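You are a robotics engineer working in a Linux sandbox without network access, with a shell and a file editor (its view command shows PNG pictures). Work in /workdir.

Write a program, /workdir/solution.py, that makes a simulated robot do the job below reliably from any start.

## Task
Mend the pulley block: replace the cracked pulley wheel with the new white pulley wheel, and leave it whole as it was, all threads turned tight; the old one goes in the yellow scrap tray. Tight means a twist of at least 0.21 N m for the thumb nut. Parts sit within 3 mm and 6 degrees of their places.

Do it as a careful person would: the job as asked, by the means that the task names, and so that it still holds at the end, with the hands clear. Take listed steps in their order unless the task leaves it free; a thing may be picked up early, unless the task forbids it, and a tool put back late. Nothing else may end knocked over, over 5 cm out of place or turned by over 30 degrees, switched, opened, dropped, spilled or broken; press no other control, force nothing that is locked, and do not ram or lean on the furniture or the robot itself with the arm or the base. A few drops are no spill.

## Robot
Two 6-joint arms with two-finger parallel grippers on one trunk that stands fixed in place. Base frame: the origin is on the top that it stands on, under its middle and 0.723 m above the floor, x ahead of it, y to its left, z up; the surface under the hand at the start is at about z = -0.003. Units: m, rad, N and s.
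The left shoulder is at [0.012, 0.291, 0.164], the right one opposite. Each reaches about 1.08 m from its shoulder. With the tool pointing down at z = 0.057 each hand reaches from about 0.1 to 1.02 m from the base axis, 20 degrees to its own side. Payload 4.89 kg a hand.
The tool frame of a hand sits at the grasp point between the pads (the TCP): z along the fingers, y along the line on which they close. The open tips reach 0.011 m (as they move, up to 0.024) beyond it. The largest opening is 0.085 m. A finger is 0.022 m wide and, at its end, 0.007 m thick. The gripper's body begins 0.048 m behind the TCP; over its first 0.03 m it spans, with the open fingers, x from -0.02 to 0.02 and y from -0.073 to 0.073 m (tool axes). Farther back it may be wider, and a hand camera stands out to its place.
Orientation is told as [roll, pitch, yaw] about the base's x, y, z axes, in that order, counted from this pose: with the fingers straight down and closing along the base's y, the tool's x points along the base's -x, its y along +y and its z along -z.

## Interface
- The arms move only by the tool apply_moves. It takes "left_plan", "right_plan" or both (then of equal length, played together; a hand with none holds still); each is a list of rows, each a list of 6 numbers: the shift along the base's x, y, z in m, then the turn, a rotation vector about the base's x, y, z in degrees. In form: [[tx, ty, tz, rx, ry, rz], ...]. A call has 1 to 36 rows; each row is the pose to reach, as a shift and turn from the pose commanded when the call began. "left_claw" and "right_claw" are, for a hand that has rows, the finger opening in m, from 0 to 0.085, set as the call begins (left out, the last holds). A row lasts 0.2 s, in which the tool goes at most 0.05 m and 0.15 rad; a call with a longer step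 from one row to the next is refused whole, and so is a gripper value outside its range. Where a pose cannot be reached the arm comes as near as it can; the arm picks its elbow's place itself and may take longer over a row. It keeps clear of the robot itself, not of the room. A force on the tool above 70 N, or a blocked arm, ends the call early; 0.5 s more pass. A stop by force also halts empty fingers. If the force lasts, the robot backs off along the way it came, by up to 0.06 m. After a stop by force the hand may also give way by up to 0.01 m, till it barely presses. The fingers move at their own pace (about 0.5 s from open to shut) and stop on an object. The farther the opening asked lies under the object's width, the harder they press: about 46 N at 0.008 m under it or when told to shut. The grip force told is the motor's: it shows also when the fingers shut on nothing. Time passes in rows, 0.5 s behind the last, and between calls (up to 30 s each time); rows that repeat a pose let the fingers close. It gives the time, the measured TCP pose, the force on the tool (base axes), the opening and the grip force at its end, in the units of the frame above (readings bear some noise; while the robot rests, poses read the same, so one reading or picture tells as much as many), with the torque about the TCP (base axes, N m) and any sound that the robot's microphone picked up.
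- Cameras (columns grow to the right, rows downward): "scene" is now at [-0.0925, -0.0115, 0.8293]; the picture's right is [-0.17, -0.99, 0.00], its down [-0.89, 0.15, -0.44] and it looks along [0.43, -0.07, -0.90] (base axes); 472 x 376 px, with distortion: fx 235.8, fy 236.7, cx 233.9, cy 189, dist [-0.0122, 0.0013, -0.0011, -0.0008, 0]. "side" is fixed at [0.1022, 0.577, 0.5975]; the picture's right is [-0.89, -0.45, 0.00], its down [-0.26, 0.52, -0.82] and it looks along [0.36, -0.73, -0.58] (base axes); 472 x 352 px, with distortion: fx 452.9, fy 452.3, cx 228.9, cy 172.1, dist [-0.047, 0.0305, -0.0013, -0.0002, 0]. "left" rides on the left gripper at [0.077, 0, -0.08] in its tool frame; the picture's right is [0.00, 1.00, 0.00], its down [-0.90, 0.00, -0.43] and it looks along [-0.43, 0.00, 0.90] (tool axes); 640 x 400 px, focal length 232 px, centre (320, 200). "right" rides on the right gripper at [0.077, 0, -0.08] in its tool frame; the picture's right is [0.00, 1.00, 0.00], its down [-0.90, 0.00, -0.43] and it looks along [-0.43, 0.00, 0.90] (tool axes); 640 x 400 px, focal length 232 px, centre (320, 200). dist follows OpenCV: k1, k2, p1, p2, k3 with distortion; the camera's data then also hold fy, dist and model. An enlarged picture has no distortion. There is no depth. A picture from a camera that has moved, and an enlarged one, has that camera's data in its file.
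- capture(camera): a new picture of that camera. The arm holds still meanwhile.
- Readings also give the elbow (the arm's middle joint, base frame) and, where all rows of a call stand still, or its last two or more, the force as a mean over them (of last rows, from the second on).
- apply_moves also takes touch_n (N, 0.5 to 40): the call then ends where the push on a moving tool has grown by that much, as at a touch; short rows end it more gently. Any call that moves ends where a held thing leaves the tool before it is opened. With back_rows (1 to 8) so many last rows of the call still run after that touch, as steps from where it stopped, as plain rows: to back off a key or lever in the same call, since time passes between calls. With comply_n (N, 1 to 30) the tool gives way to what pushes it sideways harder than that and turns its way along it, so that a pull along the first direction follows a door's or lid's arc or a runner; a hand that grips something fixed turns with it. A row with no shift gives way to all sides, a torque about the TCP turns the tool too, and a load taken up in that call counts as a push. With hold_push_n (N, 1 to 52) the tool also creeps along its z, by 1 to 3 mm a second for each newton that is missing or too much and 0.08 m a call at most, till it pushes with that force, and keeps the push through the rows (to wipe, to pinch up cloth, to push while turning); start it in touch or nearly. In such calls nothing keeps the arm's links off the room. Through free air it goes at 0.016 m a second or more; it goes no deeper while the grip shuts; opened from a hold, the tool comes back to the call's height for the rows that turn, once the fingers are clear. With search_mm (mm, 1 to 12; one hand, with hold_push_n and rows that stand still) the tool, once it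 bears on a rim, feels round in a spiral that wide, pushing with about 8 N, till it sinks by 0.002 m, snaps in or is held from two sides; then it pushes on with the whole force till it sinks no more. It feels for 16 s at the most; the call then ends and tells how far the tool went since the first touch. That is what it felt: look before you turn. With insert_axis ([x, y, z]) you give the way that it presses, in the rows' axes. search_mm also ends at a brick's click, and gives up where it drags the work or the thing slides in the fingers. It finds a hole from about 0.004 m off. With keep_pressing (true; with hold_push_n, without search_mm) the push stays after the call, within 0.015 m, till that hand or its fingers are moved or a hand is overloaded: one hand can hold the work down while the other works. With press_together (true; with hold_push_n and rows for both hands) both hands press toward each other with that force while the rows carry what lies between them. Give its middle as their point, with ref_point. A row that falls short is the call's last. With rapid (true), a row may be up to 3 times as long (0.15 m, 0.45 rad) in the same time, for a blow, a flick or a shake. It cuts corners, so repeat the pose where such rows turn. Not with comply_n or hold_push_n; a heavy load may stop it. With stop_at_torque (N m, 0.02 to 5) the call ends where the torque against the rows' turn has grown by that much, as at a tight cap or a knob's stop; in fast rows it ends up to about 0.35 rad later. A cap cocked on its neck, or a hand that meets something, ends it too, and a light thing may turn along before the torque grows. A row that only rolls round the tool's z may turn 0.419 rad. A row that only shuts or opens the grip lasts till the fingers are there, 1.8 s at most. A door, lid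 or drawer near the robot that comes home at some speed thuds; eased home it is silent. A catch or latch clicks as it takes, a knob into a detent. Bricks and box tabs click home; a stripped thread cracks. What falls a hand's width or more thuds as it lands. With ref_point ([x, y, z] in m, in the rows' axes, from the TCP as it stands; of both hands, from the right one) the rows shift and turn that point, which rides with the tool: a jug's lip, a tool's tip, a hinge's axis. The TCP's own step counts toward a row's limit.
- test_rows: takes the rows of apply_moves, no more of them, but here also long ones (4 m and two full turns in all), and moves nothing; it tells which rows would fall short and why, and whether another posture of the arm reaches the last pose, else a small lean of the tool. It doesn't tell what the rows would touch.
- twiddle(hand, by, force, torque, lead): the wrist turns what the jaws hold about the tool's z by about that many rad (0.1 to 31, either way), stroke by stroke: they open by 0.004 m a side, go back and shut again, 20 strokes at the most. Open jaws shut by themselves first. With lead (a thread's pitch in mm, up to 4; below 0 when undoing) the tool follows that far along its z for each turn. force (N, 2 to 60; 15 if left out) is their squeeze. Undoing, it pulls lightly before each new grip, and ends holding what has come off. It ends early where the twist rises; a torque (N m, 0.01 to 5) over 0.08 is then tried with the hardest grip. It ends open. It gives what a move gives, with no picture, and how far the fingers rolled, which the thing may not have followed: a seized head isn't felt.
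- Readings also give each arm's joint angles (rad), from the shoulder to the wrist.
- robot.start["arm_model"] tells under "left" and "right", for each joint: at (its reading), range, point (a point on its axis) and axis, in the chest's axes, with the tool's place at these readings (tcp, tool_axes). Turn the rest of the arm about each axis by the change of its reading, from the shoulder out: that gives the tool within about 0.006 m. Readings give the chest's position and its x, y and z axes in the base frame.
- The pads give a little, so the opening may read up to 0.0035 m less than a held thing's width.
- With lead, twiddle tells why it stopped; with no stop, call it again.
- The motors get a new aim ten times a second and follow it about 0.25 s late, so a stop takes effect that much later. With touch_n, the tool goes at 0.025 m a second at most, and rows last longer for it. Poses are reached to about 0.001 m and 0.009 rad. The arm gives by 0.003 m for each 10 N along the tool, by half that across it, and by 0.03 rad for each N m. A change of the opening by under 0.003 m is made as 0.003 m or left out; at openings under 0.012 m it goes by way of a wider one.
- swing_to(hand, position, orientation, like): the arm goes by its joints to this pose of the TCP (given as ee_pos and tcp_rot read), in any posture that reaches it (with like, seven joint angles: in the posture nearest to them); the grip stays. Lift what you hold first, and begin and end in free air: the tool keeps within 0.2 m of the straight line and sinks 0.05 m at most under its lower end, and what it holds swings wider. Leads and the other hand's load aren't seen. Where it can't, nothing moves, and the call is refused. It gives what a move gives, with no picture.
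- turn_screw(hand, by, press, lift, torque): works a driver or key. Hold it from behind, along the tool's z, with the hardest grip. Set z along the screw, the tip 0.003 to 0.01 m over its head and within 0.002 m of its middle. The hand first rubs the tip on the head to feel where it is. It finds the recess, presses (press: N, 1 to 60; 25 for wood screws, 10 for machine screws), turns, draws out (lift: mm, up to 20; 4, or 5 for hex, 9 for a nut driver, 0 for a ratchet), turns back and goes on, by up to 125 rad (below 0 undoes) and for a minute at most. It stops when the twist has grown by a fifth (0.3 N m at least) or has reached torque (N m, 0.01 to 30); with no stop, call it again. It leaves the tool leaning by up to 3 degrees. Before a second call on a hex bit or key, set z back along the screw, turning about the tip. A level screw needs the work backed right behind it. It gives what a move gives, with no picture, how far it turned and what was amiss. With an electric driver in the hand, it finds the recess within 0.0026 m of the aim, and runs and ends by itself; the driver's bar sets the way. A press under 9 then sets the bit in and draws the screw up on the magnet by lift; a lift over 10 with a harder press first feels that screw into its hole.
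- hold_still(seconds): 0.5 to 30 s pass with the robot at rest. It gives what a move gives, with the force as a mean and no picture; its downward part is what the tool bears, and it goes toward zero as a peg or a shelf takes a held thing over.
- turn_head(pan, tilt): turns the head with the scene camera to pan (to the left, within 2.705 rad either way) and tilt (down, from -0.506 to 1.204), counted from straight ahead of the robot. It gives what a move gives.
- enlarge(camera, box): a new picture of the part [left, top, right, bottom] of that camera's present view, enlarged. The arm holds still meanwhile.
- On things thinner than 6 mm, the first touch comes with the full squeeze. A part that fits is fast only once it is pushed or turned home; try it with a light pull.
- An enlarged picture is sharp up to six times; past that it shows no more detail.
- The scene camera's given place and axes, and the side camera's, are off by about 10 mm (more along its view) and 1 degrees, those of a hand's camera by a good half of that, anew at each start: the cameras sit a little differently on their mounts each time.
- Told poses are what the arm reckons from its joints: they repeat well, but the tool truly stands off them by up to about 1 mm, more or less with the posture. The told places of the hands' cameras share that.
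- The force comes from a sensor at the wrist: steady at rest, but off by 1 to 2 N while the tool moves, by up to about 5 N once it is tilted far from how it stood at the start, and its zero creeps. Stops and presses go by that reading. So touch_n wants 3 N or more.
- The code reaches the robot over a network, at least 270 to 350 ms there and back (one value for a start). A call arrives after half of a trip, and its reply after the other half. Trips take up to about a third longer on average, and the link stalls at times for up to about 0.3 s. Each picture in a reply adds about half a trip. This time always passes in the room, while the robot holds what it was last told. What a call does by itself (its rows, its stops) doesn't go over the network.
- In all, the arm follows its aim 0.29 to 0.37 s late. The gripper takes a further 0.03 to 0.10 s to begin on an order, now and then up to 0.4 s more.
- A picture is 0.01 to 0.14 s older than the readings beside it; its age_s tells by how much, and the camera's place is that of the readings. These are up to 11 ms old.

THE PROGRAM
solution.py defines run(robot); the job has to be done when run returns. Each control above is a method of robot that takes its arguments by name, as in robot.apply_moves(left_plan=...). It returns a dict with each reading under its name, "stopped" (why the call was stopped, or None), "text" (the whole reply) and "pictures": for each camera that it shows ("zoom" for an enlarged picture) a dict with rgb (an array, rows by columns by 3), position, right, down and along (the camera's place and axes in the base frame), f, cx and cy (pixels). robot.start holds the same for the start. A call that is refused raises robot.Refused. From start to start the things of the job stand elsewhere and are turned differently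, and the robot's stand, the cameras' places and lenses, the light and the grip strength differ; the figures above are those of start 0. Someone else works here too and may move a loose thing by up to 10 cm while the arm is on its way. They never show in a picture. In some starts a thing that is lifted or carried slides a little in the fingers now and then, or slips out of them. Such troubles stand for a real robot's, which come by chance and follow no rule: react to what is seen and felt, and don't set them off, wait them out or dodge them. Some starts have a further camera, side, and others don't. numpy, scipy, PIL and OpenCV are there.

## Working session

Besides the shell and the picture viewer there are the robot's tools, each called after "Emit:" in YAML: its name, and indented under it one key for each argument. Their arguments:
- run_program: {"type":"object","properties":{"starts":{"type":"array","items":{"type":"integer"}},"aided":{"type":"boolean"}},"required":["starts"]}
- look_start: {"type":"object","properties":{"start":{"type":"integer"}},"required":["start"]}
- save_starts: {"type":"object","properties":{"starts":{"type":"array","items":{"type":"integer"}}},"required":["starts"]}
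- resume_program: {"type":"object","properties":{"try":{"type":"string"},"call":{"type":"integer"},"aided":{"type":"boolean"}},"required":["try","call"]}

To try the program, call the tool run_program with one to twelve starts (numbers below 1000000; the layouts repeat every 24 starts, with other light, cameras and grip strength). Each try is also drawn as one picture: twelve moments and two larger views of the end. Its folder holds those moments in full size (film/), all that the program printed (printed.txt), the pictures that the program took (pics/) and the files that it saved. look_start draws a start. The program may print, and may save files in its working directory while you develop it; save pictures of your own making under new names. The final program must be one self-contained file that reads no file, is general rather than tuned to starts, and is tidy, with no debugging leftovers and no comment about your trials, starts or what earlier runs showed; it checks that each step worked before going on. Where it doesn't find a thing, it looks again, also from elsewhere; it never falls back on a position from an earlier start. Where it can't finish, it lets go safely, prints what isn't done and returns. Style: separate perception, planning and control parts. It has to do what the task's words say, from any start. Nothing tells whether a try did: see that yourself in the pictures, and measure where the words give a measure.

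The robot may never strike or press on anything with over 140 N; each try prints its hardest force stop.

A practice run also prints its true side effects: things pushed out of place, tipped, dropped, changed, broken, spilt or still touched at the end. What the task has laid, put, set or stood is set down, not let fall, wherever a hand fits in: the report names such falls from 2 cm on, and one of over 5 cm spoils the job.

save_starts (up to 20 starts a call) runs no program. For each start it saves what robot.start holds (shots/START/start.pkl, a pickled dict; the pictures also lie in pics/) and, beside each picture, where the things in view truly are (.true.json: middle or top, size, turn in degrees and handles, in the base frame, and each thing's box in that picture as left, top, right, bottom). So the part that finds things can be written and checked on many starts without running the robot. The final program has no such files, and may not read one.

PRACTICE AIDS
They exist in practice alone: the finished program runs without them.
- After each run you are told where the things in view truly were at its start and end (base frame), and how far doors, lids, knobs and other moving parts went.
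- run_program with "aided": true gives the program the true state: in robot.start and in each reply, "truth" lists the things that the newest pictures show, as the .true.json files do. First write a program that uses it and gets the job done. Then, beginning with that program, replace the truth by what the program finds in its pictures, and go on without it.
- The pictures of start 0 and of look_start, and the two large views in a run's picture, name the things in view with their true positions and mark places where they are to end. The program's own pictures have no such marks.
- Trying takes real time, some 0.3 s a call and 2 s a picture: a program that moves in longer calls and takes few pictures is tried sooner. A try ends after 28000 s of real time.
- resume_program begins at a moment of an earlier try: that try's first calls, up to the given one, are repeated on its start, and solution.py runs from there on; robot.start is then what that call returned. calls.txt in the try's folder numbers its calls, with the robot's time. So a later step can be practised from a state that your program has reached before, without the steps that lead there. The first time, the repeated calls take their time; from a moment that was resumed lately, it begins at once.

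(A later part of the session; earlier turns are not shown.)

Emit:
run_program:
  starts: [112,113,114,115,116,117,118,119,120,121,122,123]

```text
start 112: the program ran to its end; ended at 869 s after 444 calls; force stops 0; side effects: none; picture: runs/024_start112/film.png
truly, at the start (base frame, m): pulley wheel middle [0.199, -0.064, 0.019], turned -156.0 degrees; pulley wheel middle [0.281, -0.079, 0.044], turned -88.0 degrees; pulley cover middle [0.281, -0.079, 0.061], turned -88.0 degrees; distance sleeve middle [0.279, -0.017, 0.035], turned -88.0 degrees; distance sleeve middle [0.282, -0.141, 0.035], turned -88.0 degrees; thumb nut middle [0.279, -0.017, 0.074], turned -88.0 degrees; thumb nut middle [0.282, -0.141, 0.074], turned -88.0 degrees; cracked pulley wheel middle [0.281, -0.079, 0.024], turned -88.0 degrees; yellow scrap tray top [0.407, 0.059, 0.013], turned -88.0 degrees; orange sock middle [0.526, -0.399, 0.018], its own corners (two of the hem, then the upper outer ends) [[0.444, -0.442, 0.009], [0.541, -0.424, 0.026], [0.523, -0.41, 0.005], [0.533, -0.355, 0.005]], the middle of its top edge [0.53, -0.347, 0.03], 38% lying open; sock tray middle [0.509, -0.399, 0.012], turned -88.0 degrees; pulley block leaflet middle [0.62, -0.071, 0.132], turned -88.0 degrees; orange sock middle [0.287, -0.433, 0.028], its own corners (two of the hem, then the upper outer ends) [[0.257, -0.484, 0.009], [0.319, -0.395, 0.008], [0.283, -0.375, 0.005], [0.337, -0.398, 0.014]], the middle of its top edge [0.314, -0.466, 0.031], 28% lying open; linen tray middle [0.29, -0.429, 0.012], turned -88.0 degrees; scrap tray middle [0.407, 0.059, 0.021], turned -88.0 degrees; napkin middle [0.544, 0.265, 0.016], its own corners [[0.579, 0.237, 0.005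], [0.483, 0.221, 0.0], [0.479, 0.307, 0.043], [0.586, 0.263, 0.0]], 25% lying open
truly, at the end (base frame, m): pulley wheel middle [0.281, -0.079, 0.024], turned -80.0 degrees; pulley wheel middle [0.281, -0.079, 0.044], turned -44.0 degrees; pulley cover middle [0.281, -0.08, 0.061], turned -89.0 degrees; distance sleeve middle [0.28, -0.017, 0.035], turned -89.0 degrees; distance sleeve middle [0.282, -0.141, 0.035], turned -89.0 degrees; thumb nut middle [0.28, -0.017, 0.074], turned -11.0 degrees; thumb nut middle [0.282, -0.141, 0.074], turned 8.0 degrees; cracked pulley wheel middle [0.407, 0.058, 0.023], turned -88.0 degrees; yellow scrap tray top [0.407, 0.059, 0.013], turned -88.0 degrees; orange sock middle [0.526, -0.399, 0.018], its own corners (two of the hem, then the upper outer ends) [[0.444, -0.442, 0.009], [0.541, -0.424, 0.026], [0.523, -0.41, 0.005], [0.533, -0.355, 0.005]], the middle of its top edge [0.53, -0.347, 0.03], 38% lying open; sock tray middle [0.509, -0.399, 0.012], turned -88.0 degrees; pulley plate middle [0.281, -0.079, 0.044], turned -89.0 degrees; pulley block board middle [0.351, -0.078, 0.007], turned -88.0 degrees; orange sock middle [0.287, -0.433, 0.028], its own corners (two of the hem, then the upper outer ends) [[0.257, -0.484, 0.009], [0.319, -0.395, 0.008], [0.283, -0.375, 0.005], [0.337, -0.398, 0.014]], the middle of its top edge [0.314, -0.466, 0.031], 28% lying open; linen tray middle [0.29, -0.429, 0.012], turned -88.0 degrees; scrap tray middle [0.407, 0.059, 0.021], turned -88.0 degrees
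The left thumb nut is tightened to 0.41 N m.
The right thumb nut is tightened to 0.35 N m.
The pulley block is mended.

start 113: the program ran to its end; ended at 882 s after 450 calls; force stops 0; side effects: none; picture: runs/024_start113/film.png
truly, at the start (base frame, m): pulley wheel middle [0.317, -0.125, 0.013], turned 128.0 degrees; pulley wheel middle [0.287, 0.059, 0.038], turned -89.0 degrees; pulley cover middle [0.287, 0.059, 0.055], turned -89.0 degrees; distance sleeve middle [0.286, 0.121, 0.029], turned -89.0 degrees; distance sleeve middle [0.289, -0.003, 0.029], turned -89.0 degrees; thumb nut middle [0.286, 0.121, 0.069], turned -89.0 degrees; thumb nut middle [0.289, -0.003, 0.069], turned -89.0 degrees; cracked pulley wheel middle [0.287, 0.059, 0.018], turned -89.0 degrees; yellow scrap tray top [0.415, 0.197, 0.007], turned -89.0 degrees; orange sock middle [0.53, -0.263, 0.013], its own corners (two of the hem, then the upper outer ends) [[0.447, -0.304, 0.004], [0.545, -0.288, 0.021], [0.527, -0.273, 0.0], [0.538, -0.219, 0.0]], the middle of its top edge [0.535, -0.211, 0.025], 38% lying open; pulley block leaflet middle [0.627, 0.065, 0.127], turned -89.0 degrees; sock tray middle [0.513, -0.262, 0.007], turned -89.0 degrees; face cloth middle [0.41, 0.406, 0.018], its own corners [[0.433, 0.355, 0.023], [0.376, 0.402, -0.003], [0.399, 0.343, 0.0], [0.516, 0.419, -0.003]], 24% lying open; scrap tray middle [0.415, 0.197, 0.016], turned -89.0 degrees; napkin middle [0.553, 0.402, 0.011], its own corners [[0.588, 0.374, 0.0], [0.492, 0.358, -0.005], [0.489, 0.444, 0.038], [0.595, 0.4, -0.005]], 25% lying open; orange sock middle [0.291, -0.294, 0.023], its own corners (two of the hem, then the upper outer ends) [[0.26, -0.345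, 0.004], [0.323, -0.256, 0.002], [0.287, -0.236, 0.0], [0.341, -0.26, 0.009]], the middle of its top edge [0.318, -0.327, 0.026], 28% lying open
truly, at the end (base frame, m): pulley wheel middle [0.287, 0.059, 0.018], turned 128.0 degrees; pulley wheel middle [0.287, 0.06, 0.038], turned -88.0 degrees; pulley cover middle [0.287, 0.06, 0.055], turned -90.0 degrees; distance sleeve middle [0.287, 0.122, 0.029], turned -90.0 degrees; distance sleeve middle [0.288, -0.003, 0.029], turned -89.0 degrees; thumb nut middle [0.287, 0.121, 0.069], turned -43.0 degrees; thumb nut middle [0.288, -0.003, 0.069], turned -5.0 degrees; cracked pulley wheel middle [0.415, 0.196, 0.017], turned -88.0 degrees; yellow scrap tray top [0.415, 0.197, 0.007], turned -89.0 degrees; pulley plate middle [0.287, 0.059, 0.039], turned -89.0 degrees; pulley block board middle [0.357, 0.061, 0.002], turned -89.0 degrees; orange sock middle [0.53, -0.263, 0.013], its own corners (two of the hem, then the upper outer ends) [[0.447, -0.304, 0.004], [0.545, -0.288, 0.021], [0.527, -0.273, 0.0], [0.538, -0.219, 0.0]], the middle of its top edge [0.535, -0.211, 0.025], 38% lying open; sock tray middle [0.513, -0.262, 0.007], turned -89.0 degrees; scrap tray middle [0.415, 0.197, 0.016], turned -89.0 degrees; orange sock middle [0.291, -0.294, 0.023], its own corners (two of the hem, then the upper outer ends) [[0.26, -0.345, 0.004], [0.323, -0.256, 0.002], [0.287, -0.236, 0.0], [0.341, -0.26, 0.009]], the middle of its top edge [0.318, -0.327, 0.026], 28% lying open; linen tray middle [0.294, -0.291, 0.007], turned -89.0 degrees
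The left thumb nut is tightened to 0.35 N m.
The right thumb nut is tightened to 0.31 N m.
The pulley block is mended.

start 114: the program ran to its end; ended at 846 s after 436 calls; force stops 0; side effects: none; picture: runs/024_start114/film.png
truly, at the start (base frame, m): pulley wheel middle [0.224, -0.201, 0.015], turned -47.0 degrees; pulley wheel middle [0.312, -0.072, 0.04], turned -91.0 degrees; pulley cover middle [0.312, -0.072, 0.057], turned -91.0 degrees; distance sleeve middle [0.313, -0.01, 0.031], turned -91.0 degrees; distance sleeve middle [0.311, -0.134, 0.031], turned -91.0 degrees; thumb nut middle [0.313, -0.01, 0.07], turned -91.0 degrees; thumb nut middle [0.311, -0.134, 0.07], turned -91.0 degrees; cracked pulley wheel middle [0.312, -0.072, 0.02], turned -91.0 degrees; yellow scrap tray top [0.444, 0.062, 0.009], turned -91.0 degrees; orange sock middle [0.543, -0.401, 0.015], its own corners (two of the hem, then the upper outer ends) [[0.46, -0.44, 0.005], [0.557, -0.427, 0.022], [0.54, -0.412, 0.001], [0.553, -0.357, 0.001]], the middle of its top edge [0.55, -0.349, 0.026], 38% lying open; pulley block leaflet middle [0.652, -0.077, 0.128], turned -91.0 degrees; sock tray middle [0.527, -0.4, 0.008], turned -91.0 degrees; scrap tray middle [0.444, 0.062, 0.017], turned -91.0 degrees; napkin middle [0.589, 0.262, 0.012], its own corners [[0.622, 0.233, 0.001], [0.526, 0.221, -0.004], [0.526, 0.307, 0.04], [0.63, 0.258, -0.004]], 25% lying open; face cloth middle [0.446, 0.271, 0.02], its own corners [[0.467, 0.219, 0.024], [0.412, 0.268, -0.001], [0.432, 0.209, 0.002], [0.552, 0.28, -0.002]], 24% lying open; pulley block board middle [0.382, -0.073, 0.003], turned -91.0 degrees
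truly, at the end (base frame, m): pulley wheel middle [0.311, -0.072, 0.02], turned -48.0 degrees; pulley wheel middle [0.311, -0.072, 0.04], turned -46.0 degrees; pulley cover middle [0.312, -0.071, 0.057], turned -91.0 degrees; distance sleeve middle [0.313, -0.009, 0.031], turned -91.0 degrees; distance sleeve middle [0.31, -0.133, 0.031], turned -92.0 degrees; thumb nut middle [0.313, -0.01, 0.07], turned -27.0 degrees; thumb nut middle [0.31, -0.134, 0.07], turned 3.0 degrees; cracked pulley wheel middle [0.443, 0.062, 0.019], turned -91.0 degrees; yellow scrap tray top [0.444, 0.061, 0.009], turned -91.0 degrees; orange sock middle [0.543, -0.401, 0.015], its own corners (two of the hem, then the upper outer ends) [[0.46, -0.44, 0.005], [0.557, -0.427, 0.022], [0.54, -0.412, 0.001], [0.553, -0.357, 0.001]], the middle of its top edge [0.55, -0.349, 0.026], 38% lying open; sock tray middle [0.527, -0.4, 0.008], turned -91.0 degrees; pulley plate middle [0.312, -0.072, 0.04], turned -91.0 degrees; orange sock middle [0.304, -0.425, 0.024], its own corners (two of the hem, then the upper outer ends) [[0.271, -0.474, 0.005], [0.337, -0.388, 0.004], [0.301, -0.367, 0.001], [0.355, -0.392, 0.01]], the middle of its top edge [0.33, -0.459, 0.028], 28% lying open; pulley block board middle [0.382, -0.073, 0.003], turned -91.0 degrees; linen tray middle [0.307, -0.422, 0.008], turned -91.0 degrees; scrap tray middle [0.444, 0.061, 0.017], turned -91.0 degrees
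The left thumb nut is tightened to 0.32 N m.
The right thumb nut is tightened to 0.32 N m.
The pulley block is mended.

start 115: the program ran to its end; ended at 816 s after 437 calls; force stops 0; side effects: none; picture: runs/024_start115/film.png
truly, at the start (base frame, m): pulley wheel middle [0.382, -0.076, 0.011], turned -110.0 degrees; pulley wheel middle [0.288, -0.072, 0.036], turned -88.0 degrees; pulley cover middle [0.288, -0.072, 0.053], turned -88.0 degrees; distance sleeve middle [0.285, -0.01, 0.027], turned -88.0 degrees; thumb nut middle [0.285, -0.01, 0.066], turned -88.0 degrees; thumb nut middle [0.29, -0.134, 0.066], turned -88.0 degrees; cracked pulley wheel middle [0.288, -0.072, 0.016], turned -88.0 degrees; yellow scrap tray top [0.412, 0.068, 0.005], turned -88.0 degrees; pulley block leaflet middle [0.627, -0.058, 0.125], turned -88.0 degrees; orange sock middle [0.537, -0.388, 0.011], its own corners (two of the hem, then the upper outer ends) [[0.456, -0.432, 0.002], [0.553, -0.413, 0.018], [0.534, -0.399, -0.002], [0.544, -0.344, -0.003]], the middle of its top edge [0.541, -0.336, 0.022], 38% lying open; scrap tray middle [0.412, 0.068, 0.014], turned -88.0 degrees; sock tray middle [0.521, -0.388, 0.005], turned -88.0 degrees; napkin middle [0.545, 0.277, 0.009], its own corners [[0.581, 0.249, -0.003], [0.486, 0.232, -0.007], [0.48, 0.318, 0.036], [0.587, 0.275, -0.007]], 25% lying open; pulley block board middle [0.358, -0.069, 0.0], turned -88.0 degrees; face cloth middle [0.402, 0.278, 0.016], its own corners [[0.426, 0.227, 0.02], [0.369, 0.273, -0.005], [0.392, 0.214, -0.002], [0.508, 0.293, -0.005]], 24% lying open; orange sock middle [0.299, -0.425, 0.021], its own corners (two of the hem, then the upper outer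 ends) [[0.27, -0.477, 0.002], [0.331, -0.387, 0.0], [0.294, -0.368, -0.002], [0.349, -0.39, 0.006]], the middle of its top edge [0.327, -0.458, 0.024], 28% lying open
truly, at the end (base frame, m): pulley wheel middle [0.288, -0.073, 0.016], turned -109.0 degrees; pulley wheel middle [0.287, -0.073, 0.036], turned -88.0 degrees; pulley cover middle [0.288, -0.073, 0.053], turned -88.0 degrees; distance sleeve middle [0.285, -0.011, 0.027], turned -88.0 degrees; distance sleeve middle [0.289, -0.135, 0.027], turned -88.0 degrees; thumb nut middle [0.286, -0.011, 0.066], turned 1.0 degrees; thumb nut middle [0.29, -0.135, 0.066], turned 5.0 degrees; cracked pulley wheel middle [0.413, 0.067, 0.015], turned -87.0 degrees; yellow scrap tray top [0.412, 0.068, 0.005], turned -88.0 degrees; orange sock middle [0.537, -0.388, 0.011], its own corners (two of the hem, then the upper outer ends) [[0.456, -0.432, 0.002], [0.553, -0.413, 0.018], [0.534, -0.399, -0.002], [0.544, -0.344, -0.003]], the middle of its top edge [0.541, -0.336, 0.022], 38% lying open; pulley plate middle [0.288, -0.073, 0.037], turned -88.0 degrees; sock tray middle [0.521, -0.388, 0.005], turned -88.0 degrees; pulley block board middle [0.358, -0.069, 0.0], turned -88.0 degrees; orange sock middle [0.299, -0.425, 0.021], its own corners (two of the hem, then the upper outer ends) [[0.27, -0.477, 0.002], [0.331, -0.387, 0.0], [0.294, -0.368, -0.002], [0.349, -0.39, 0.006]], the middle of its top edge [0.327, -0.458, 0.024], 28% lying open; linen tray middle [0.302, -0.422, 0.005], turned -88.0 degrees; scrap tray middle [0.412, 0.068, 0.014], turned -88.0 degrees
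The left thumb nut is tightened to 0.31 N m.
The right thumb nut is tightened to 0.32 N m.
The pulley block is mended.

start 116: the program ran to its end; ended at 880 s after 441 calls; force stops 0; side effects: none; picture: runs/024_start116/film.png
truly, at the start (base frame, m): pulley wheel middle [0.208, 0.071, 0.014], turned -143.0 degrees; pulley wheel middle [0.31, 0.027, 0.039], turned -85.0 degrees; pulley cover middle [0.31, 0.027, 0.056], turned -85.0 degrees; distance sleeve middle [0.304, 0.088, 0.03], turned -85.0 degrees; distance sleeve middle [0.315, -0.035, 0.03], turned -85.0 degrees; thumb nut middle [0.304, 0.088, 0.069], turned -85.0 degrees; thumb nut middle [0.315, -0.035, 0.069], turned -85.0 degrees; cracked pulley wheel middle [0.31, 0.027, 0.019], turned -85.0 degrees; yellow scrap tray top [0.427, 0.173, 0.008], turned -85.0 degrees; scrap tray middle [0.427, 0.173, 0.016], turned -85.0 degrees; napkin middle [0.549, 0.388, 0.011], its own corners [[0.586, 0.363, 0.0], [0.491, 0.34, -0.005], [0.481, 0.426, 0.038], [0.591, 0.389, -0.005]], 25% lying open; face cloth middle [0.406, 0.382, 0.019], its own corners [[0.432, 0.332, 0.023], [0.373, 0.375, -0.003], [0.399, 0.318, 0.001], [0.51, 0.402, -0.003]], 24% lying open; orange sock middle [0.575, -0.276, 0.013], its own corners (two of the hem, then the upper outer ends) [[0.496, -0.324, 0.004], [0.592, -0.3, 0.021], [0.573, -0.287, 0.0], [0.58, -0.232, 0.0]], the middle of its top edge [0.576, -0.224, 0.025], 38% lying open; pulley block leaflet middle [0.648, 0.058, 0.127], turned -85.0 degrees; sock tray middle [0.559, -0.277, 0.007], turned -85.0 degrees; pulley block board middle [0.379, 0.033, 0.002], turned -85.0 degrees
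truly, at the end (base frame, m): pulley wheel middle [0.309, 0.026, 0.019], turned -143.0 degrees; pulley wheel middle [0.309, 0.026, 0.039], turned -39.0 degrees; pulley cover middle [0.31, 0.025, 0.056], turned -85.0 degrees; distance sleeve middle [0.304, 0.088, 0.03], turned -85.0 degrees; distance sleeve middle [0.315, -0.036, 0.03], turned -85.0 degrees; thumb nut middle [0.304, 0.088, 0.069], turned -26.0 degrees; thumb nut middle [0.315, -0.036, 0.069], turned 0.0 degrees; cracked pulley wheel middle [0.426, 0.173, 0.018], turned -83.0 degrees; yellow scrap tray top [0.426, 0.173, 0.008], turned -85.0 degrees; pulley plate middle [0.309, 0.026, 0.039], turned -85.0 degrees; orange sock middle [0.34, -0.326, 0.023], its own corners (two of the hem, then the upper outer ends) [[0.313, -0.378, 0.004], [0.369, -0.285, 0.003], [0.331, -0.268, 0.0], [0.387, -0.287, 0.009]], the middle of its top edge [0.369, -0.357, 0.026], 28% lying open; pulley block board middle [0.379, 0.033, 0.002], turned -85.0 degrees; orange sock middle [0.575, -0.276, 0.013], its own corners (two of the hem, then the upper outer ends) [[0.496, -0.324, 0.004], [0.592, -0.3, 0.021], [0.573, -0.287, 0.0], [0.58, -0.232, 0.0]], the middle of its top edge [0.576, -0.224, 0.025], 38% lying open; linen tray middle [0.342, -0.322, 0.007], turned -85.0 degrees; sock tray middle [0.559, -0.277, 0.007], turned -85.0 degrees; scrap tray middle [0.426, 0.173, 0.016], turned -85.0 degrees
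The left thumb nut is tightened to 0.34 N m.
The right thumb nut is tightened to 0.37 N m.
The pulley block is mended.

start 117: the program ran to its end; ended at 875 s after 446 calls; force stops 0; side effects: none; picture: runs/024_start117/film.png
truly, at the start (base frame, m): pulley wheel middle [0.208, -0.153, 0.014], turned -62.0 degrees; pulley wheel middle [0.293, -0.024, 0.039], turned -89.0 degrees; pulley cover middle [0.293, -0.024, 0.056], turned -89.0 degrees; distance sleeve middle [0.292, 0.038, 0.03], turned -89.0 degrees; distance sleeve middle [0.294, -0.086, 0.03], turned -89.0 degrees; thumb nut middle [0.292, 0.038, 0.07], turned -89.0 degrees; thumb nut middle [0.294, -0.086, 0.07], turned -89.0 degrees; cracked pulley wheel middle [0.293, -0.024, 0.019], turned -89.0 degrees; yellow scrap tray top [0.421, 0.113, 0.008], turned -89.0 degrees; pulley block leaflet middle [0.633, -0.018, 0.128], turned -89.0 degrees; orange sock middle [0.535, -0.346, 0.014], its own corners (two of the hem, then the upper outer ends) [[0.453, -0.388, 0.005], [0.55, -0.371, 0.022], [0.532, -0.357, 0.001], [0.543, -0.302, 0.001]], the middle of its top edge [0.54, -0.294, 0.026], 38% lying open; sock tray middle [0.519, -0.345, 0.008], turned -89.0 degrees; napkin middle [0.559, 0.319, 0.012], its own corners [[0.594, 0.29, 0.001], [0.498, 0.275, -0.004], [0.495, 0.361, 0.039], [0.601, 0.316, -0.004]], 25% lying open; scrap tray middle [0.421, 0.113, 0.017], turned -89.0 degrees; orange sock middle [0.297, -0.377, 0.024], its own corners (two of the hem, then the upper outer ends) [[0.265, -0.428, 0.005], [0.329, -0.339, 0.003], [0.292, -0.319, 0.001], [0.346, -0.343, 0.01]], the middle of its top edge [0.323, -0.41, 0.027], 28% lying open; face cloth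 middle [0.416, 0.323, 0.019], its own corners [[0.439, 0.272, 0.024], [0.383, 0.319, -0.002], [0.405, 0.26, 0.001], [0.522, 0.336, -0.002]], 24% lying open
truly, at the end (base frame, m): pulley wheel middle [0.293, -0.024, 0.019], turned -62.0 degrees; pulley wheel middle [0.293, -0.024, 0.039], turned -44.0 degrees; pulley cover middle [0.293, -0.024, 0.056], turned -89.0 degrees; distance sleeve middle [0.292, 0.038, 0.03], turned -89.0 degrees; distance sleeve middle [0.294, -0.086, 0.03], turned -89.0 degrees; thumb nut middle [0.293, 0.038, 0.07], turned -22.0 degrees; thumb nut middle [0.294, -0.086, 0.07], turned 96.0 degrees; cracked pulley wheel middle [0.42, 0.113, 0.018], turned -89.0 degrees; yellow scrap tray top [0.421, 0.114, 0.008], turned -89.0 degrees; orange sock middle [0.535, -0.346, 0.014], its own corners (two of the hem, then the upper outer ends) [[0.453, -0.388, 0.005], [0.55, -0.371, 0.022], [0.532, -0.357, 0.001], [0.543, -0.302, 0.001]], the middle of its top edge [0.54, -0.294, 0.026], 38% lying open; pulley plate middle [0.293, -0.024, 0.04], turned -90.0 degrees; sock tray middle [0.519, -0.345, 0.008], turned -89.0 degrees; pulley block board middle [0.363, -0.022, 0.003], turned -89.0 degrees; orange sock middle [0.297, -0.377, 0.024], its own corners (two of the hem, then the upper outer ends) [[0.265, -0.428, 0.005], [0.329, -0.339, 0.003], [0.292, -0.319, 0.001], [0.346, -0.343, 0.01]], the middle of its top edge [0.323, -0.41, 0.027], 28% lying open; scrap tray middle [0.421, 0.114, 0.017], turned -89.0 degrees; linen tray middle [0.299, -0.374, 0.008], turned -89.0 degrees
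Trying again: the cover has moved.
The left thumb nut is tightened to 0.32 N m.
The right thumb nut is tightened to 0.34 N m.
The pulley block is mended.

start 118: the program ran to its end; ended at 881 s after 452 calls; force stops 0; side effects: none; picture: runs/024_start118/film.png
truly, at the start (base frame, m): pulley wheel middle [0.21, -0.092, 0.016], turned 67.0 degrees; pulley wheel middle [0.3, 0.051, 0.041], turned -96.0 degrees; pulley cover middle [0.3, 0.051, 0.058], turned -96.0 degrees; thumb nut middle [0.307, 0.112, 0.072], turned -96.0 degrees; thumb nut middle [0.293, -0.011, 0.072], turned -96.0 degrees; cracked pulley wheel middle [0.3, 0.051, 0.021], turned -96.0 degrees; yellow scrap tray top [0.444, 0.171, 0.01], turned -96.0 degrees; pulley block leaflet middle [0.638, 0.014, 0.13], turned -96.0 degrees; orange sock middle [0.5, -0.299, 0.016], its own corners (two of the hem, then the upper outer ends) [[0.413, -0.33, 0.007], [0.511, -0.326, 0.023], [0.495, -0.31, 0.003], [0.513, -0.256, 0.003]], the middle of its top edge [0.511, -0.248, 0.027], 38% lying open; sock tray middle [0.484, -0.296, 0.01], turned -96.0 degrees; scrap tray middle [0.444, 0.171, 0.019], turned -96.0 degrees; face cloth middle [0.466, 0.38, 0.021], its own corners [[0.482, 0.325, 0.026], [0.432, 0.38, 0.0], [0.446, 0.318, 0.003], [0.572, 0.379, 0.0]], 24% lying open; napkin middle [0.607, 0.357, 0.014], its own corners [[0.638, 0.325, 0.003], [0.541, 0.322, -0.002], [0.548, 0.407, 0.041], [0.648, 0.349, -0.002]], 25% lying open; pulley block board middle [0.37, 0.043, 0.005], turned -96.0 degrees; orange sock middle [0.259, -0.3, 0.026], its own corners (two of the hem, then the upper outer ends) [[0.222, -0.346, 0.007], [0.296, -0.267, 0.005], [0.262,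 -0.242, 0.003], [0.313, -0.272, 0.011]], the middle of its top edge [0.281, -0.337, 0.029], 28% lying open; pulley plate middle [0.3, 0.051, 0.042], turned -96.0 degrees
truly, at the end (base frame, m): pulley wheel middle [0.3, 0.052, 0.021], turned 68.0 degrees; pulley wheel middle [0.3, 0.052, 0.041], turned -51.0 degrees; pulley cover middle [0.3, 0.051, 0.058], turned -97.0 degrees; distance sleeve middle [0.292, -0.01, 0.032], turned -97.0 degrees; thumb nut middle [0.307, 0.113, 0.072], turned -49.0 degrees; thumb nut middle [0.293, -0.01, 0.072], turned -49.0 degrees; cracked pulley wheel middle [0.444, 0.17, 0.02], turned -96.0 degrees; yellow scrap tray top [0.444, 0.171, 0.01], turned -96.0 degrees; pulley plate middle [0.3, 0.051, 0.042], turned -97.0 degrees; orange sock middle [0.5, -0.299, 0.016], its own corners (two of the hem, then the upper outer ends) [[0.413, -0.33, 0.007], [0.511, -0.326, 0.023], [0.495, -0.31, 0.003], [0.513, -0.256, 0.003]], the middle of its top edge [0.511, -0.248, 0.027], 38% lying open; pulley block board middle [0.37, 0.043, 0.005], turned -96.0 degrees; sock tray middle [0.484, -0.296, 0.01], turned -96.0 degrees; scrap tray middle [0.444, 0.171, 0.019], turned -96.0 degrees; orange sock middle [0.259, -0.3, 0.026], its own corners (two of the hem, then the upper outer ends) [[0.222, -0.346, 0.007], [0.296, -0.267, 0.005], [0.262, -0.242, 0.003], [0.313, -0.272, 0.011]], the middle of its top edge [0.281, -0.337, 0.029], 28% lying open; pulley block leaflet middle [0.638, 0.014, 0.13], turned -96.0 degrees; linen tray middle [0.262, -0.297, 0.01], turned -96.0 degrees
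The left thumb nut is tightened to 0.32 N m.
The right thumb nut is tightened to 0.42 N m.
The pulley block is mended.

start 119: the program ran to its end; ended at 853 s after 438 calls; force stops 0; side effects: none; picture: runs/024_start119/film.png
truly, at the start (base frame, m): pulley wheel middle [0.373, -0.271, 0.009], turned -9.0 degrees; pulley wheel middle [0.33, -0.103, 0.034], turned -87.0 degrees; pulley cover middle [0.33, -0.103, 0.051], turned -87.0 degrees; distance sleeve middle [0.326, -0.041, 0.025], turned -87.0 degrees; distance sleeve middle [0.333, -0.165, 0.025], turned -87.0 degrees; thumb nut middle [0.326, -0.041, 0.065], turned -87.0 degrees; thumb nut middle [0.333, -0.165, 0.065], turned -87.0 degrees; cracked pulley wheel middle [0.33, -0.103, 0.014], turned -87.0 degrees; yellow scrap tray top [0.452, 0.04, 0.003], turned -87.0 degrees; pulley block leaflet middle [0.669, -0.083, 0.123], turned -87.0 degrees; orange sock middle [0.584, -0.415, 0.009], its own corners (two of the hem, then the upper outer ends) [[0.504, -0.46, 0.0], [0.6, -0.439, 0.016], [0.582, -0.426, -0.004], [0.591, -0.37, -0.005]], the middle of its top edge [0.587, -0.362, 0.02], 38% lying open; sock tray middle [0.568, -0.414, 0.003], turned -87.0 degrees; orange sock middle [0.347, -0.456, 0.019], its own corners (two of the hem, then the upper outer ends) [[0.318, -0.507, 0.0], [0.378, -0.417, -0.002], [0.341, -0.398, -0.004], [0.396, -0.419, 0.004]], the middle of its top edge [0.375, -0.488, 0.022], 28% lying open; linen tray middle [0.35, -0.452, 0.003], turned -87.0 degrees; scrap tray middle [0.452, 0.04, 0.012], turned -87.0 degrees; pulley block board middle [0.4, -0.099, -0.002], turned -87.0 degrees
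truly, at the end (base frame, m): pulley wheel middle [0.329, -0.103, 0.014], turned -10.0 degrees; pulley wheel middle [0.329, -0.102, 0.034], turned -80.0 degrees; pulley cover middle [0.33, -0.103, 0.051], turned -87.0 degrees; distance sleeve middle [0.326, -0.041, 0.025], turned -87.0 degrees; distance sleeve middle [0.332, -0.164, 0.025], turned -87.0 degrees; thumb nut middle [0.326, -0.041, 0.065], turned 9.0 degrees; thumb nut middle [0.332, -0.165, 0.065], turned 8.0 degrees; cracked pulley wheel middle [0.451, 0.038, 0.013], turned -87.0 degrees; yellow scrap tray top [0.451, 0.039, 0.003], turned -87.0 degrees; orange sock middle [0.347, -0.456, 0.019], its own corners (two of the hem, then the upper outer ends) [[0.318, -0.507, 0.0], [0.378, -0.417, -0.002], [0.341, -0.398, -0.004], [0.396, -0.419, 0.004]], the middle of its top edge [0.375, -0.488, 0.022], 28% lying open; pulley plate middle [0.329, -0.103, 0.035], turned -87.0 degrees; orange sock middle [0.584, -0.415, 0.009], its own corners (two of the hem, then the upper outer ends) [[0.504, -0.46, 0.0], [0.6, -0.439, 0.016], [0.582, -0.426, -0.004], [0.591, -0.37, -0.005]], the middle of its top edge [0.587, -0.362, 0.02], 38% lying open; sock tray middle [0.568, -0.414, 0.003], turned -87.0 degrees; pulley block board middle [0.399, -0.099, -0.002], turned -87.0 degrees; linen tray middle [0.35, -0.452, 0.003], turned -87.0 degrees; scrap tray middle [0.451, 0.039, 0.012], turned -87.0 degrees
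The left thumb nut is tightened to 0.33 N m.
The right thumb nut is tightened to 0.31 N m.
The pulley block is mended.

start 120: the program ran to its end; ended at 928 s after 490 calls; force stops 0; side effects: none; picture: runs/024_start120/film.png
truly, at the start (base frame, m): pulley wheel middle [0.226, -0.085, 0.018], turned 133.0 degrees; pulley wheel middle [0.311, -0.055, 0.043], turned -90.0 degrees; pulley cover middle [0.311, -0.055, 0.059], turned -90.0 degrees; distance sleeve middle [0.311, 0.007, 0.033], turned -90.0 degrees; distance sleeve middle [0.311, -0.117, 0.033], turned -90.0 degrees; thumb nut middle [0.311, 0.007, 0.073], turned -90.0 degrees; thumb nut middle [0.311, -0.117, 0.073], turned -90.0 degrees; cracked pulley wheel middle [0.311, -0.055, 0.023], turned -90.0 degrees; yellow scrap tray top [0.441, 0.08, 0.012], turned -90.0 degrees; napkin middle [0.583, 0.283, 0.015], its own corners [[0.617, 0.255, 0.004], [0.521, 0.241, -0.001], [0.519, 0.327, 0.042], [0.624, 0.28, -0.001]], 25% lying open; pulley block leaflet middle [0.65, -0.054, 0.131], turned -90.0 degrees; orange sock middle [0.547, -0.381, 0.017], its own corners (two of the hem, then the upper outer ends) [[0.464, -0.421, 0.008], [0.562, -0.406, 0.025], [0.544, -0.391, 0.004], [0.556, -0.337, 0.004]], the middle of its top edge [0.553, -0.329, 0.029], 38% lying open; sock tray middle [0.531, -0.379, 0.011], turned -90.0 degrees; scrap tray middle [0.441, 0.08, 0.02], turned -90.0 degrees; face cloth middle [0.44, 0.29, 0.023], its own corners [[0.461, 0.238, 0.027], [0.406, 0.287, 0.001], [0.427, 0.227, 0.005], [0.546, 0.301, 0.001]], 24% lying open; orange sock middle [0.308, -0.408, 0.027], its own corners (two of the hem, then the upper outer ends) [[0.276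, -0.458, 0.008], [0.341, -0.371, 0.007], [0.305, -0.35, 0.004], [0.359, -0.374, 0.013]], the middle of its top edge [0.334, -0.442, 0.03], 28% lying open
truly, at the end (base frame, m): pulley wheel middle [0.311, -0.054, 0.023], turned -166.0 degrees; pulley wheel middle [0.311, -0.054, 0.043], turned -68.0 degrees; pulley cover middle [0.311, -0.054, 0.059], turned -91.0 degrees; distance sleeve middle [0.311, 0.008, 0.033], turned -90.0 degrees; distance sleeve middle [0.31, -0.116, 0.033], turned -90.0 degrees; thumb nut middle [0.311, 0.008, 0.073], turned -176.0 degrees; thumb nut middle [0.31, -0.116, 0.073], turned 93.0 degrees; cracked pulley wheel middle [0.44, 0.08, 0.022], turned -91.0 degrees; yellow scrap tray top [0.441, 0.081, 0.012], turned -90.0 degrees; orange sock middle [0.547, -0.381, 0.017], its own corners (two of the hem, then the upper outer ends) [[0.464, -0.421, 0.008], [0.562, -0.406, 0.025], [0.544, -0.391, 0.004], [0.556, -0.337, 0.004]], the middle of its top edge [0.553, -0.329, 0.029], 38% lying open; sock tray middle [0.531, -0.379, 0.011], turned -90.0 degrees; pulley plate middle [0.311, -0.054, 0.043], turned -90.0 degrees; orange sock middle [0.308, -0.408, 0.027], its own corners (two of the hem, then the upper outer ends) [[0.276, -0.458, 0.008], [0.341, -0.371, 0.007], [0.305, -0.35, 0.004], [0.359, -0.374, 0.013]], the middle of its top edge [0.334, -0.442, 0.03], 28% lying open; pulley block board middle [0.381, -0.054, 0.006], turned -90.0 degrees; linen tray middle [0.311, -0.405, 0.011], turned -90.0 degrees; scrap tray middle [0.441, 0.081, 0.02], turned -90.0 degrees
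Trying again: the left thumb nut is not in the fingers.
Trying again: the left thumb nut did not come up.
Trying again: the fingers met something on their way to the wheel.
The left thumb nut is tightened to 0.31 N m.
The right thumb nut is tightened to 0.33 N m.
The pulley block is mended.

start 121: the program ran to its end; ended at 869 s after 450 calls; force stops 0; side effects: none; picture: runs/024_start121/film.png
truly, at the start (base frame, m): pulley wheel middle [0.382, -0.113, 0.013], turned -70.0 degrees; pulley wheel middle [0.322, 0.06, 0.038], turned -92.0 degrees; pulley cover middle [0.322, 0.06, 0.055], turned -92.0 degrees; distance sleeve middle [0.324, 0.122, 0.029], turned -92.0 degrees; distance sleeve middle [0.319, -0.002, 0.029], turned -92.0 degrees; thumb nut middle [0.324, 0.122, 0.068], turned -92.0 degrees; thumb nut middle [0.319, -0.002, 0.068], turned -92.0 degrees; cracked pulley wheel middle [0.322, 0.06, 0.018], turned -92.0 degrees; yellow scrap tray top [0.457, 0.19, 0.007], turned -92.0 degrees; orange sock middle [0.545, -0.275, 0.013], its own corners (two of the hem, then the upper outer ends) [[0.461, -0.312, 0.004], [0.559, -0.301, 0.02], [0.542, -0.286, -0.001], [0.556, -0.231, -0.001]], the middle of its top edge [0.553, -0.223, 0.024], 38% lying open; sock tray middle [0.529, -0.273, 0.006], turned -92.0 degrees; scrap tray middle [0.457, 0.19, 0.015], turned -92.0 degrees; pulley block leaflet middle [0.661, 0.047, 0.127], turned -92.0 degrees; face cloth middle [0.464, 0.4, 0.018], its own corners [[0.484, 0.347, 0.022], [0.43, 0.398, -0.003], [0.449, 0.337, 0.0], [0.57, 0.406, -0.004]], 24% lying open; napkin middle [0.607, 0.387, 0.011], its own corners [[0.64, 0.357, -0.001], [0.543, 0.347, -0.006], [0.545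, 0.433, 0.038], [0.648, 0.383, -0.006]], 25% lying open; pulley block board middle [0.392, 0.058, 0.001], turned -92.0 degrees
truly, at the end (base frame, m): pulley wheel middle [0.321, 0.061, 0.018], turned -71.0 degrees; pulley wheel middle [0.321, 0.061, 0.038], turned -92.0 degrees; pulley cover middle [0.321, 0.061, 0.055], turned -93.0 degrees; distance sleeve middle [0.324, 0.123, 0.029], turned -93.0 degrees; distance sleeve middle [0.319, -0.001, 0.029], turned -93.0 degrees; thumb nut middle [0.325, 0.123, 0.068], turned -45.0 degrees; thumb nut middle [0.319, -0.001, 0.068], turned -45.0 degrees; cracked pulley wheel middle [0.456, 0.19, 0.017], turned -92.0 degrees; yellow scrap tray top [0.457, 0.19, 0.007], turned -92.0 degrees; pulley plate middle [0.322, 0.061, 0.038], turned -93.0 degrees; pulley block board middle [0.392, 0.058, 0.001], turned -92.0 degrees; orange sock middle [0.545, -0.275, 0.013], its own corners (two of the hem, then the upper outer ends) [[0.461, -0.312, 0.004], [0.559, -0.301, 0.02], [0.542, -0.286, -0.001], [0.556, -0.231, -0.001]], the middle of its top edge [0.553, -0.223, 0.024], 38% lying open; sock tray middle [0.529, -0.273, 0.006], turned -92.0 degrees; orange sock middle [0.305, -0.293, 0.022], its own corners (two of the hem, then the upper outer ends) [[0.272, -0.341, 0.004], [0.34, -0.257, 0.002], [0.304, -0.235, 0.0], [0.357, -0.261, 0.008]], the middle of its top edge [0.33, -0.327, 0.026], 28% lying open; scrap tray middle [0.457, 0.19, 0.015], turned -92.0 degrees; linen tray middle [0.308, -0.29, 0.006], turned -92.0 degrees
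The left thumb nut is tightened to 0.43 N m.
The right thumb nut is tightened to 0.32 N m.
The pulley block is mended.

start 122: the program ran to its end; ended at 905 s after 473 calls; force stops 0; side effects: none; picture: runs/024_start122/film.png
truly, at the start (base frame, m): pulley wheel middle [0.219, -0.234, 0.018], turned 137.0 degrees; pulley wheel middle [0.283, -0.065, 0.043], turned -89.0 degrees; pulley cover middle [0.283, -0.065, 0.06], turned -89.0 degrees; distance sleeve middle [0.283, -0.003, 0.034], turned -89.0 degrees; thumb nut middle [0.283, -0.003, 0.074], turned -89.0 degrees; thumb nut middle [0.284, -0.127, 0.074], turned -89.0 degrees; cracked pulley wheel middle [0.283, -0.065, 0.023], turned -89.0 degrees; yellow scrap tray top [0.412, 0.071, 0.012], turned -89.0 degrees; pulley block leaflet middle [0.623, -0.062, 0.132], turned -89.0 degrees; orange sock middle [0.523, -0.389, 0.018], its own corners (two of the hem, then the upper outer ends) [[0.44, -0.43, 0.009], [0.537, -0.414, 0.025], [0.52, -0.4, 0.005], [0.531, -0.345, 0.005]], the middle of its top edge [0.528, -0.337, 0.029], 38% lying open; sock tray middle [0.507, -0.388, 0.012], turned -89.0 degrees; scrap tray middle [0.412, 0.071, 0.021], turned -89.0 degrees; pulley block board middle [0.353, -0.064, 0.007], turned -89.0 degrees; napkin middle [0.552, 0.276, 0.016], its own corners [[0.586, 0.247, 0.005], [0.491, 0.232, 0.0], [0.488, 0.319, 0.043], [0.594, 0.273, 0.0]], 25% lying open; orange sock middle [0.284, -0.418, 0.028], its own corners (two of the hem, then the upper outer ends) [[0.253, -0.469, 0.009], [0.317, -0.381, 0.007], [0.28, -0.361, 0.005], [0.334, -0.384, 0.013]], the middle of its top edge [0.31, -0.452, 0.031], 28% lying open; face cloth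 middle [0.409, 0.281, 0.023], its own corners [[0.431, 0.229, 0.028], [0.375, 0.277, 0.002], [0.397, 0.218, 0.005], [0.515, 0.293, 0.002]], 24% lying open
truly, at the end (base frame, m): pulley wheel middle [0.283, -0.065, 0.023], turned 136.0 degrees; pulley wheel middle [0.283, -0.065, 0.043], turned -60.0 degrees; pulley cover middle [0.282, -0.065, 0.06], turned -90.0 degrees; distance sleeve middle [0.283, -0.003, 0.034], turned -90.0 degrees; distance sleeve middle [0.283, -0.127, 0.034], turned -90.0 degrees; thumb nut middle [0.283, -0.003, 0.074], turned -15.0 degrees; thumb nut middle [0.283, -0.127, 0.074], turned 3.0 degrees; cracked pulley wheel middle [0.411, 0.071, 0.022], turned -89.0 degrees; yellow scrap tray top [0.412, 0.071, 0.012], turned -89.0 degrees; orange sock middle [0.523, -0.389, 0.018], its own corners (two of the hem, then the upper outer ends) [[0.44, -0.43, 0.009], [0.537, -0.414, 0.025], [0.52, -0.4, 0.005], [0.531, -0.345, 0.005]], the middle of its top edge [0.528, -0.337, 0.029], 38% lying open; sock tray middle [0.507, -0.388, 0.012], turned -89.0 degrees; pulley plate middle [0.283, -0.065, 0.044], turned -90.0 degrees; pulley block board middle [0.353, -0.064, 0.007], turned -90.0 degrees; orange sock middle [0.284, -0.418, 0.028], its own corners (two of the hem, then the upper outer ends) [[0.253, -0.469, 0.009], [0.317, -0.381, 0.007], [0.28, -0.361, 0.005], [0.334, -0.384, 0.013]], the middle of its top edge [0.31, -0.452, 0.031], 28% lying open; linen tray middle [0.287, -0.415, 0.012], turned -89.0 degrees; scrap tray middle [0.412, 0.071, 0.021], turned -89.0 degrees
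The left thumb nut is tightened to 0.33 N m.
The right thumb nut is tightened to 0.32 N m.
The pulley block is mended.

start 123: the program ran to its end; ended at 859 s after 433 calls; force stops 0; side effects: none; picture: runs/024_start123/film.png
truly, at the start (base frame, m): pulley wheel middle [0.297, -0.263, 0.019], turned -50.0 degrees; pulley wheel middle [0.299, -0.081, 0.044], turned -95.0 degrees; pulley cover middle [0.299, -0.081, 0.061], turned -95.0 degrees; distance sleeve middle [0.303, -0.019, 0.035], turned -95.0 degrees; thumb nut middle [0.303, -0.019, 0.074], turned -95.0 degrees; thumb nut middle [0.294, -0.142, 0.074], turned -95.0 degrees; cracked pulley wheel middle [0.299, -0.081, 0.024], turned -95.0 degrees; yellow scrap tray top [0.439, 0.044, 0.013], turned -95.0 degrees; pulley block leaflet middle [0.637, -0.108, 0.133], turned -95.0 degrees; napkin middle [0.596, 0.235, 0.017], its own corners [[0.628, 0.203, 0.005], [0.532, 0.197, 0.001], [0.536, 0.283, 0.044], [0.638, 0.228, 0.001]], 25% lying open; orange sock middle [0.508, -0.425, 0.019], its own corners (two of the hem, then the upper outer ends) [[0.422, -0.458, 0.01], [0.52, -0.451, 0.026], [0.504, -0.435, 0.006], [0.52, -0.382, 0.005]], the middle of its top edge [0.518, -0.373, 0.03], 38% lying open; scrap tray middle [0.439, 0.044, 0.022], turned -95.0 degrees; sock tray middle [0.492, -0.422, 0.013], turned -95.0 degrees; face cloth middle [0.455, 0.253, 0.024], its own corners [[0.472, 0.199, 0.028], [0.421, 0.252, 0.003], [0.437, 0.191, 0.006], [0.561, 0.255, 0.003]], 24% lying open; orange sock middle [0.268, -0.433, 0.029], its own corners (two of the hem, then the upper outer ends) [[0.232, -0.48, 0.01], [0.304, -0.398, 0.008], [0.269, -0.375, 0.006],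 [0.321, -0.403, 0.014]], the middle of its top edge [0.291, -0.468, 0.032], 28% lying open; linen tray middle [0.271, -0.429, 0.013], turned -95.0 degrees
truly, at the end (base frame, m): pulley wheel middle [0.298, -0.081, 0.024], turned -50.0 degrees; pulley wheel middle [0.297, -0.081, 0.044], turned -95.0 degrees; pulley cover middle [0.298, -0.081, 0.061], turned -95.0 degrees; distance sleeve middle [0.303, -0.019, 0.035], turned -95.0 degrees; distance sleeve middle [0.292, -0.143, 0.035], turned -95.0 degrees; thumb nut middle [0.303, -0.019, 0.074], turned -33.0 degrees; thumb nut middle [0.292, -0.143, 0.074], turned 1.0 degrees; cracked pulley wheel middle [0.437, 0.043, 0.023], turned -95.0 degrees; yellow scrap tray top [0.438, 0.044, 0.013], turned -95.0 degrees; orange sock middle [0.508, -0.425, 0.019], its own corners (two of the hem, then the upper outer ends) [[0.422, -0.458, 0.01], [0.52, -0.451, 0.026], [0.504, -0.435, 0.006], [0.52, -0.382, 0.005]], the middle of its top edge [0.518, -0.373, 0.03], 38% lying open; sock tray middle [0.492, -0.422, 0.013], turned -95.0 degrees; pulley plate middle [0.298, -0.081, 0.045], turned -95.0 degrees; pulley block board middle [0.368, -0.086, 0.008], turned -95.0 degrees; orange sock middle [0.268, -0.433, 0.029], its own corners (two of the hem, then the upper outer ends) [[0.232, -0.48, 0.01], [0.304, -0.398, 0.008], [0.269, -0.375, 0.006], [0.321, -0.403, 0.014]], the middle of its top edge [0.291, -0.468, 0.032], 28% lying open; scrap tray middle [0.438, 0.044, 0.022], turned -95.0 degrees; linen tray middle [0.271, -0.429, 0.013], turned -95.0 degrees
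The left thumb nut is tightened to 0.35 N m.
The right thumb nut is tightened to 0.34 N m.
The pulley block is mended.
```

```bash
cd /workdir && md5sum solution.py && wc -l solution.py && python3 -m py_compile solution.py && echo ok; ls runs | tail -15; grep -n "open(\|np.load\|pickle\|truth\|imwrite\|\.save(" solution.py | head; tail -20 runs/024_start123/printed.txt
```

```text
80acb6856766d7aab0575f35b2a5699c  solution.py
1743 solution.py
ok
023_start104
023_start29
023_start33
024_start112
024_start113
024_start114
024_start115
024_start116
024_start117
024_start118
024_start119
024_start120
024_start121
024_start122
024_start123
The left thumb nut is tightened to 0.35 N m.
The right thumb nut is tightened to 0.34 N m.
The pulley block is mended.
```

View /workdir/runs/024_start123/film.png

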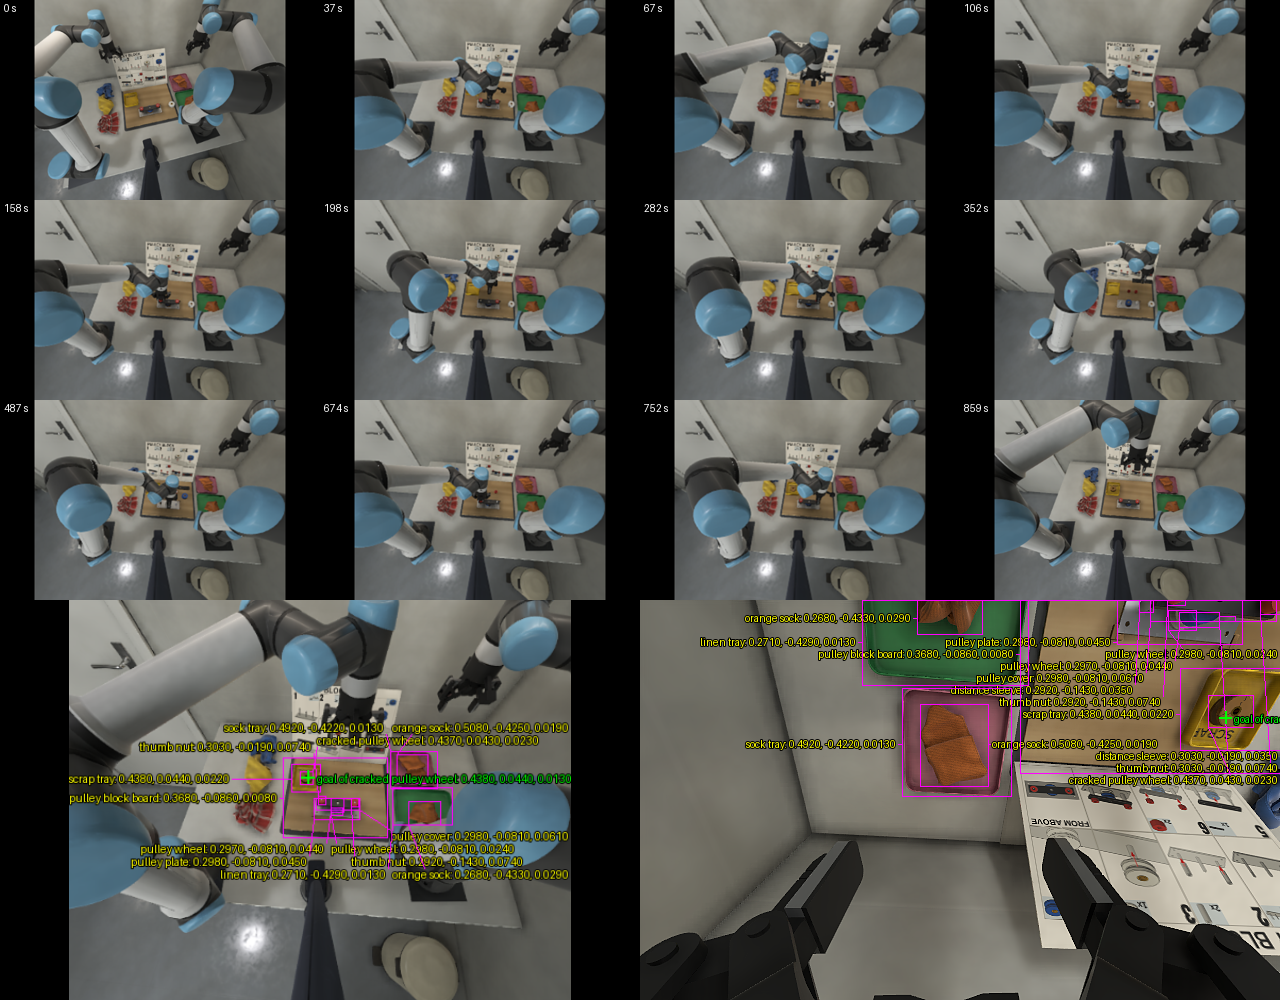

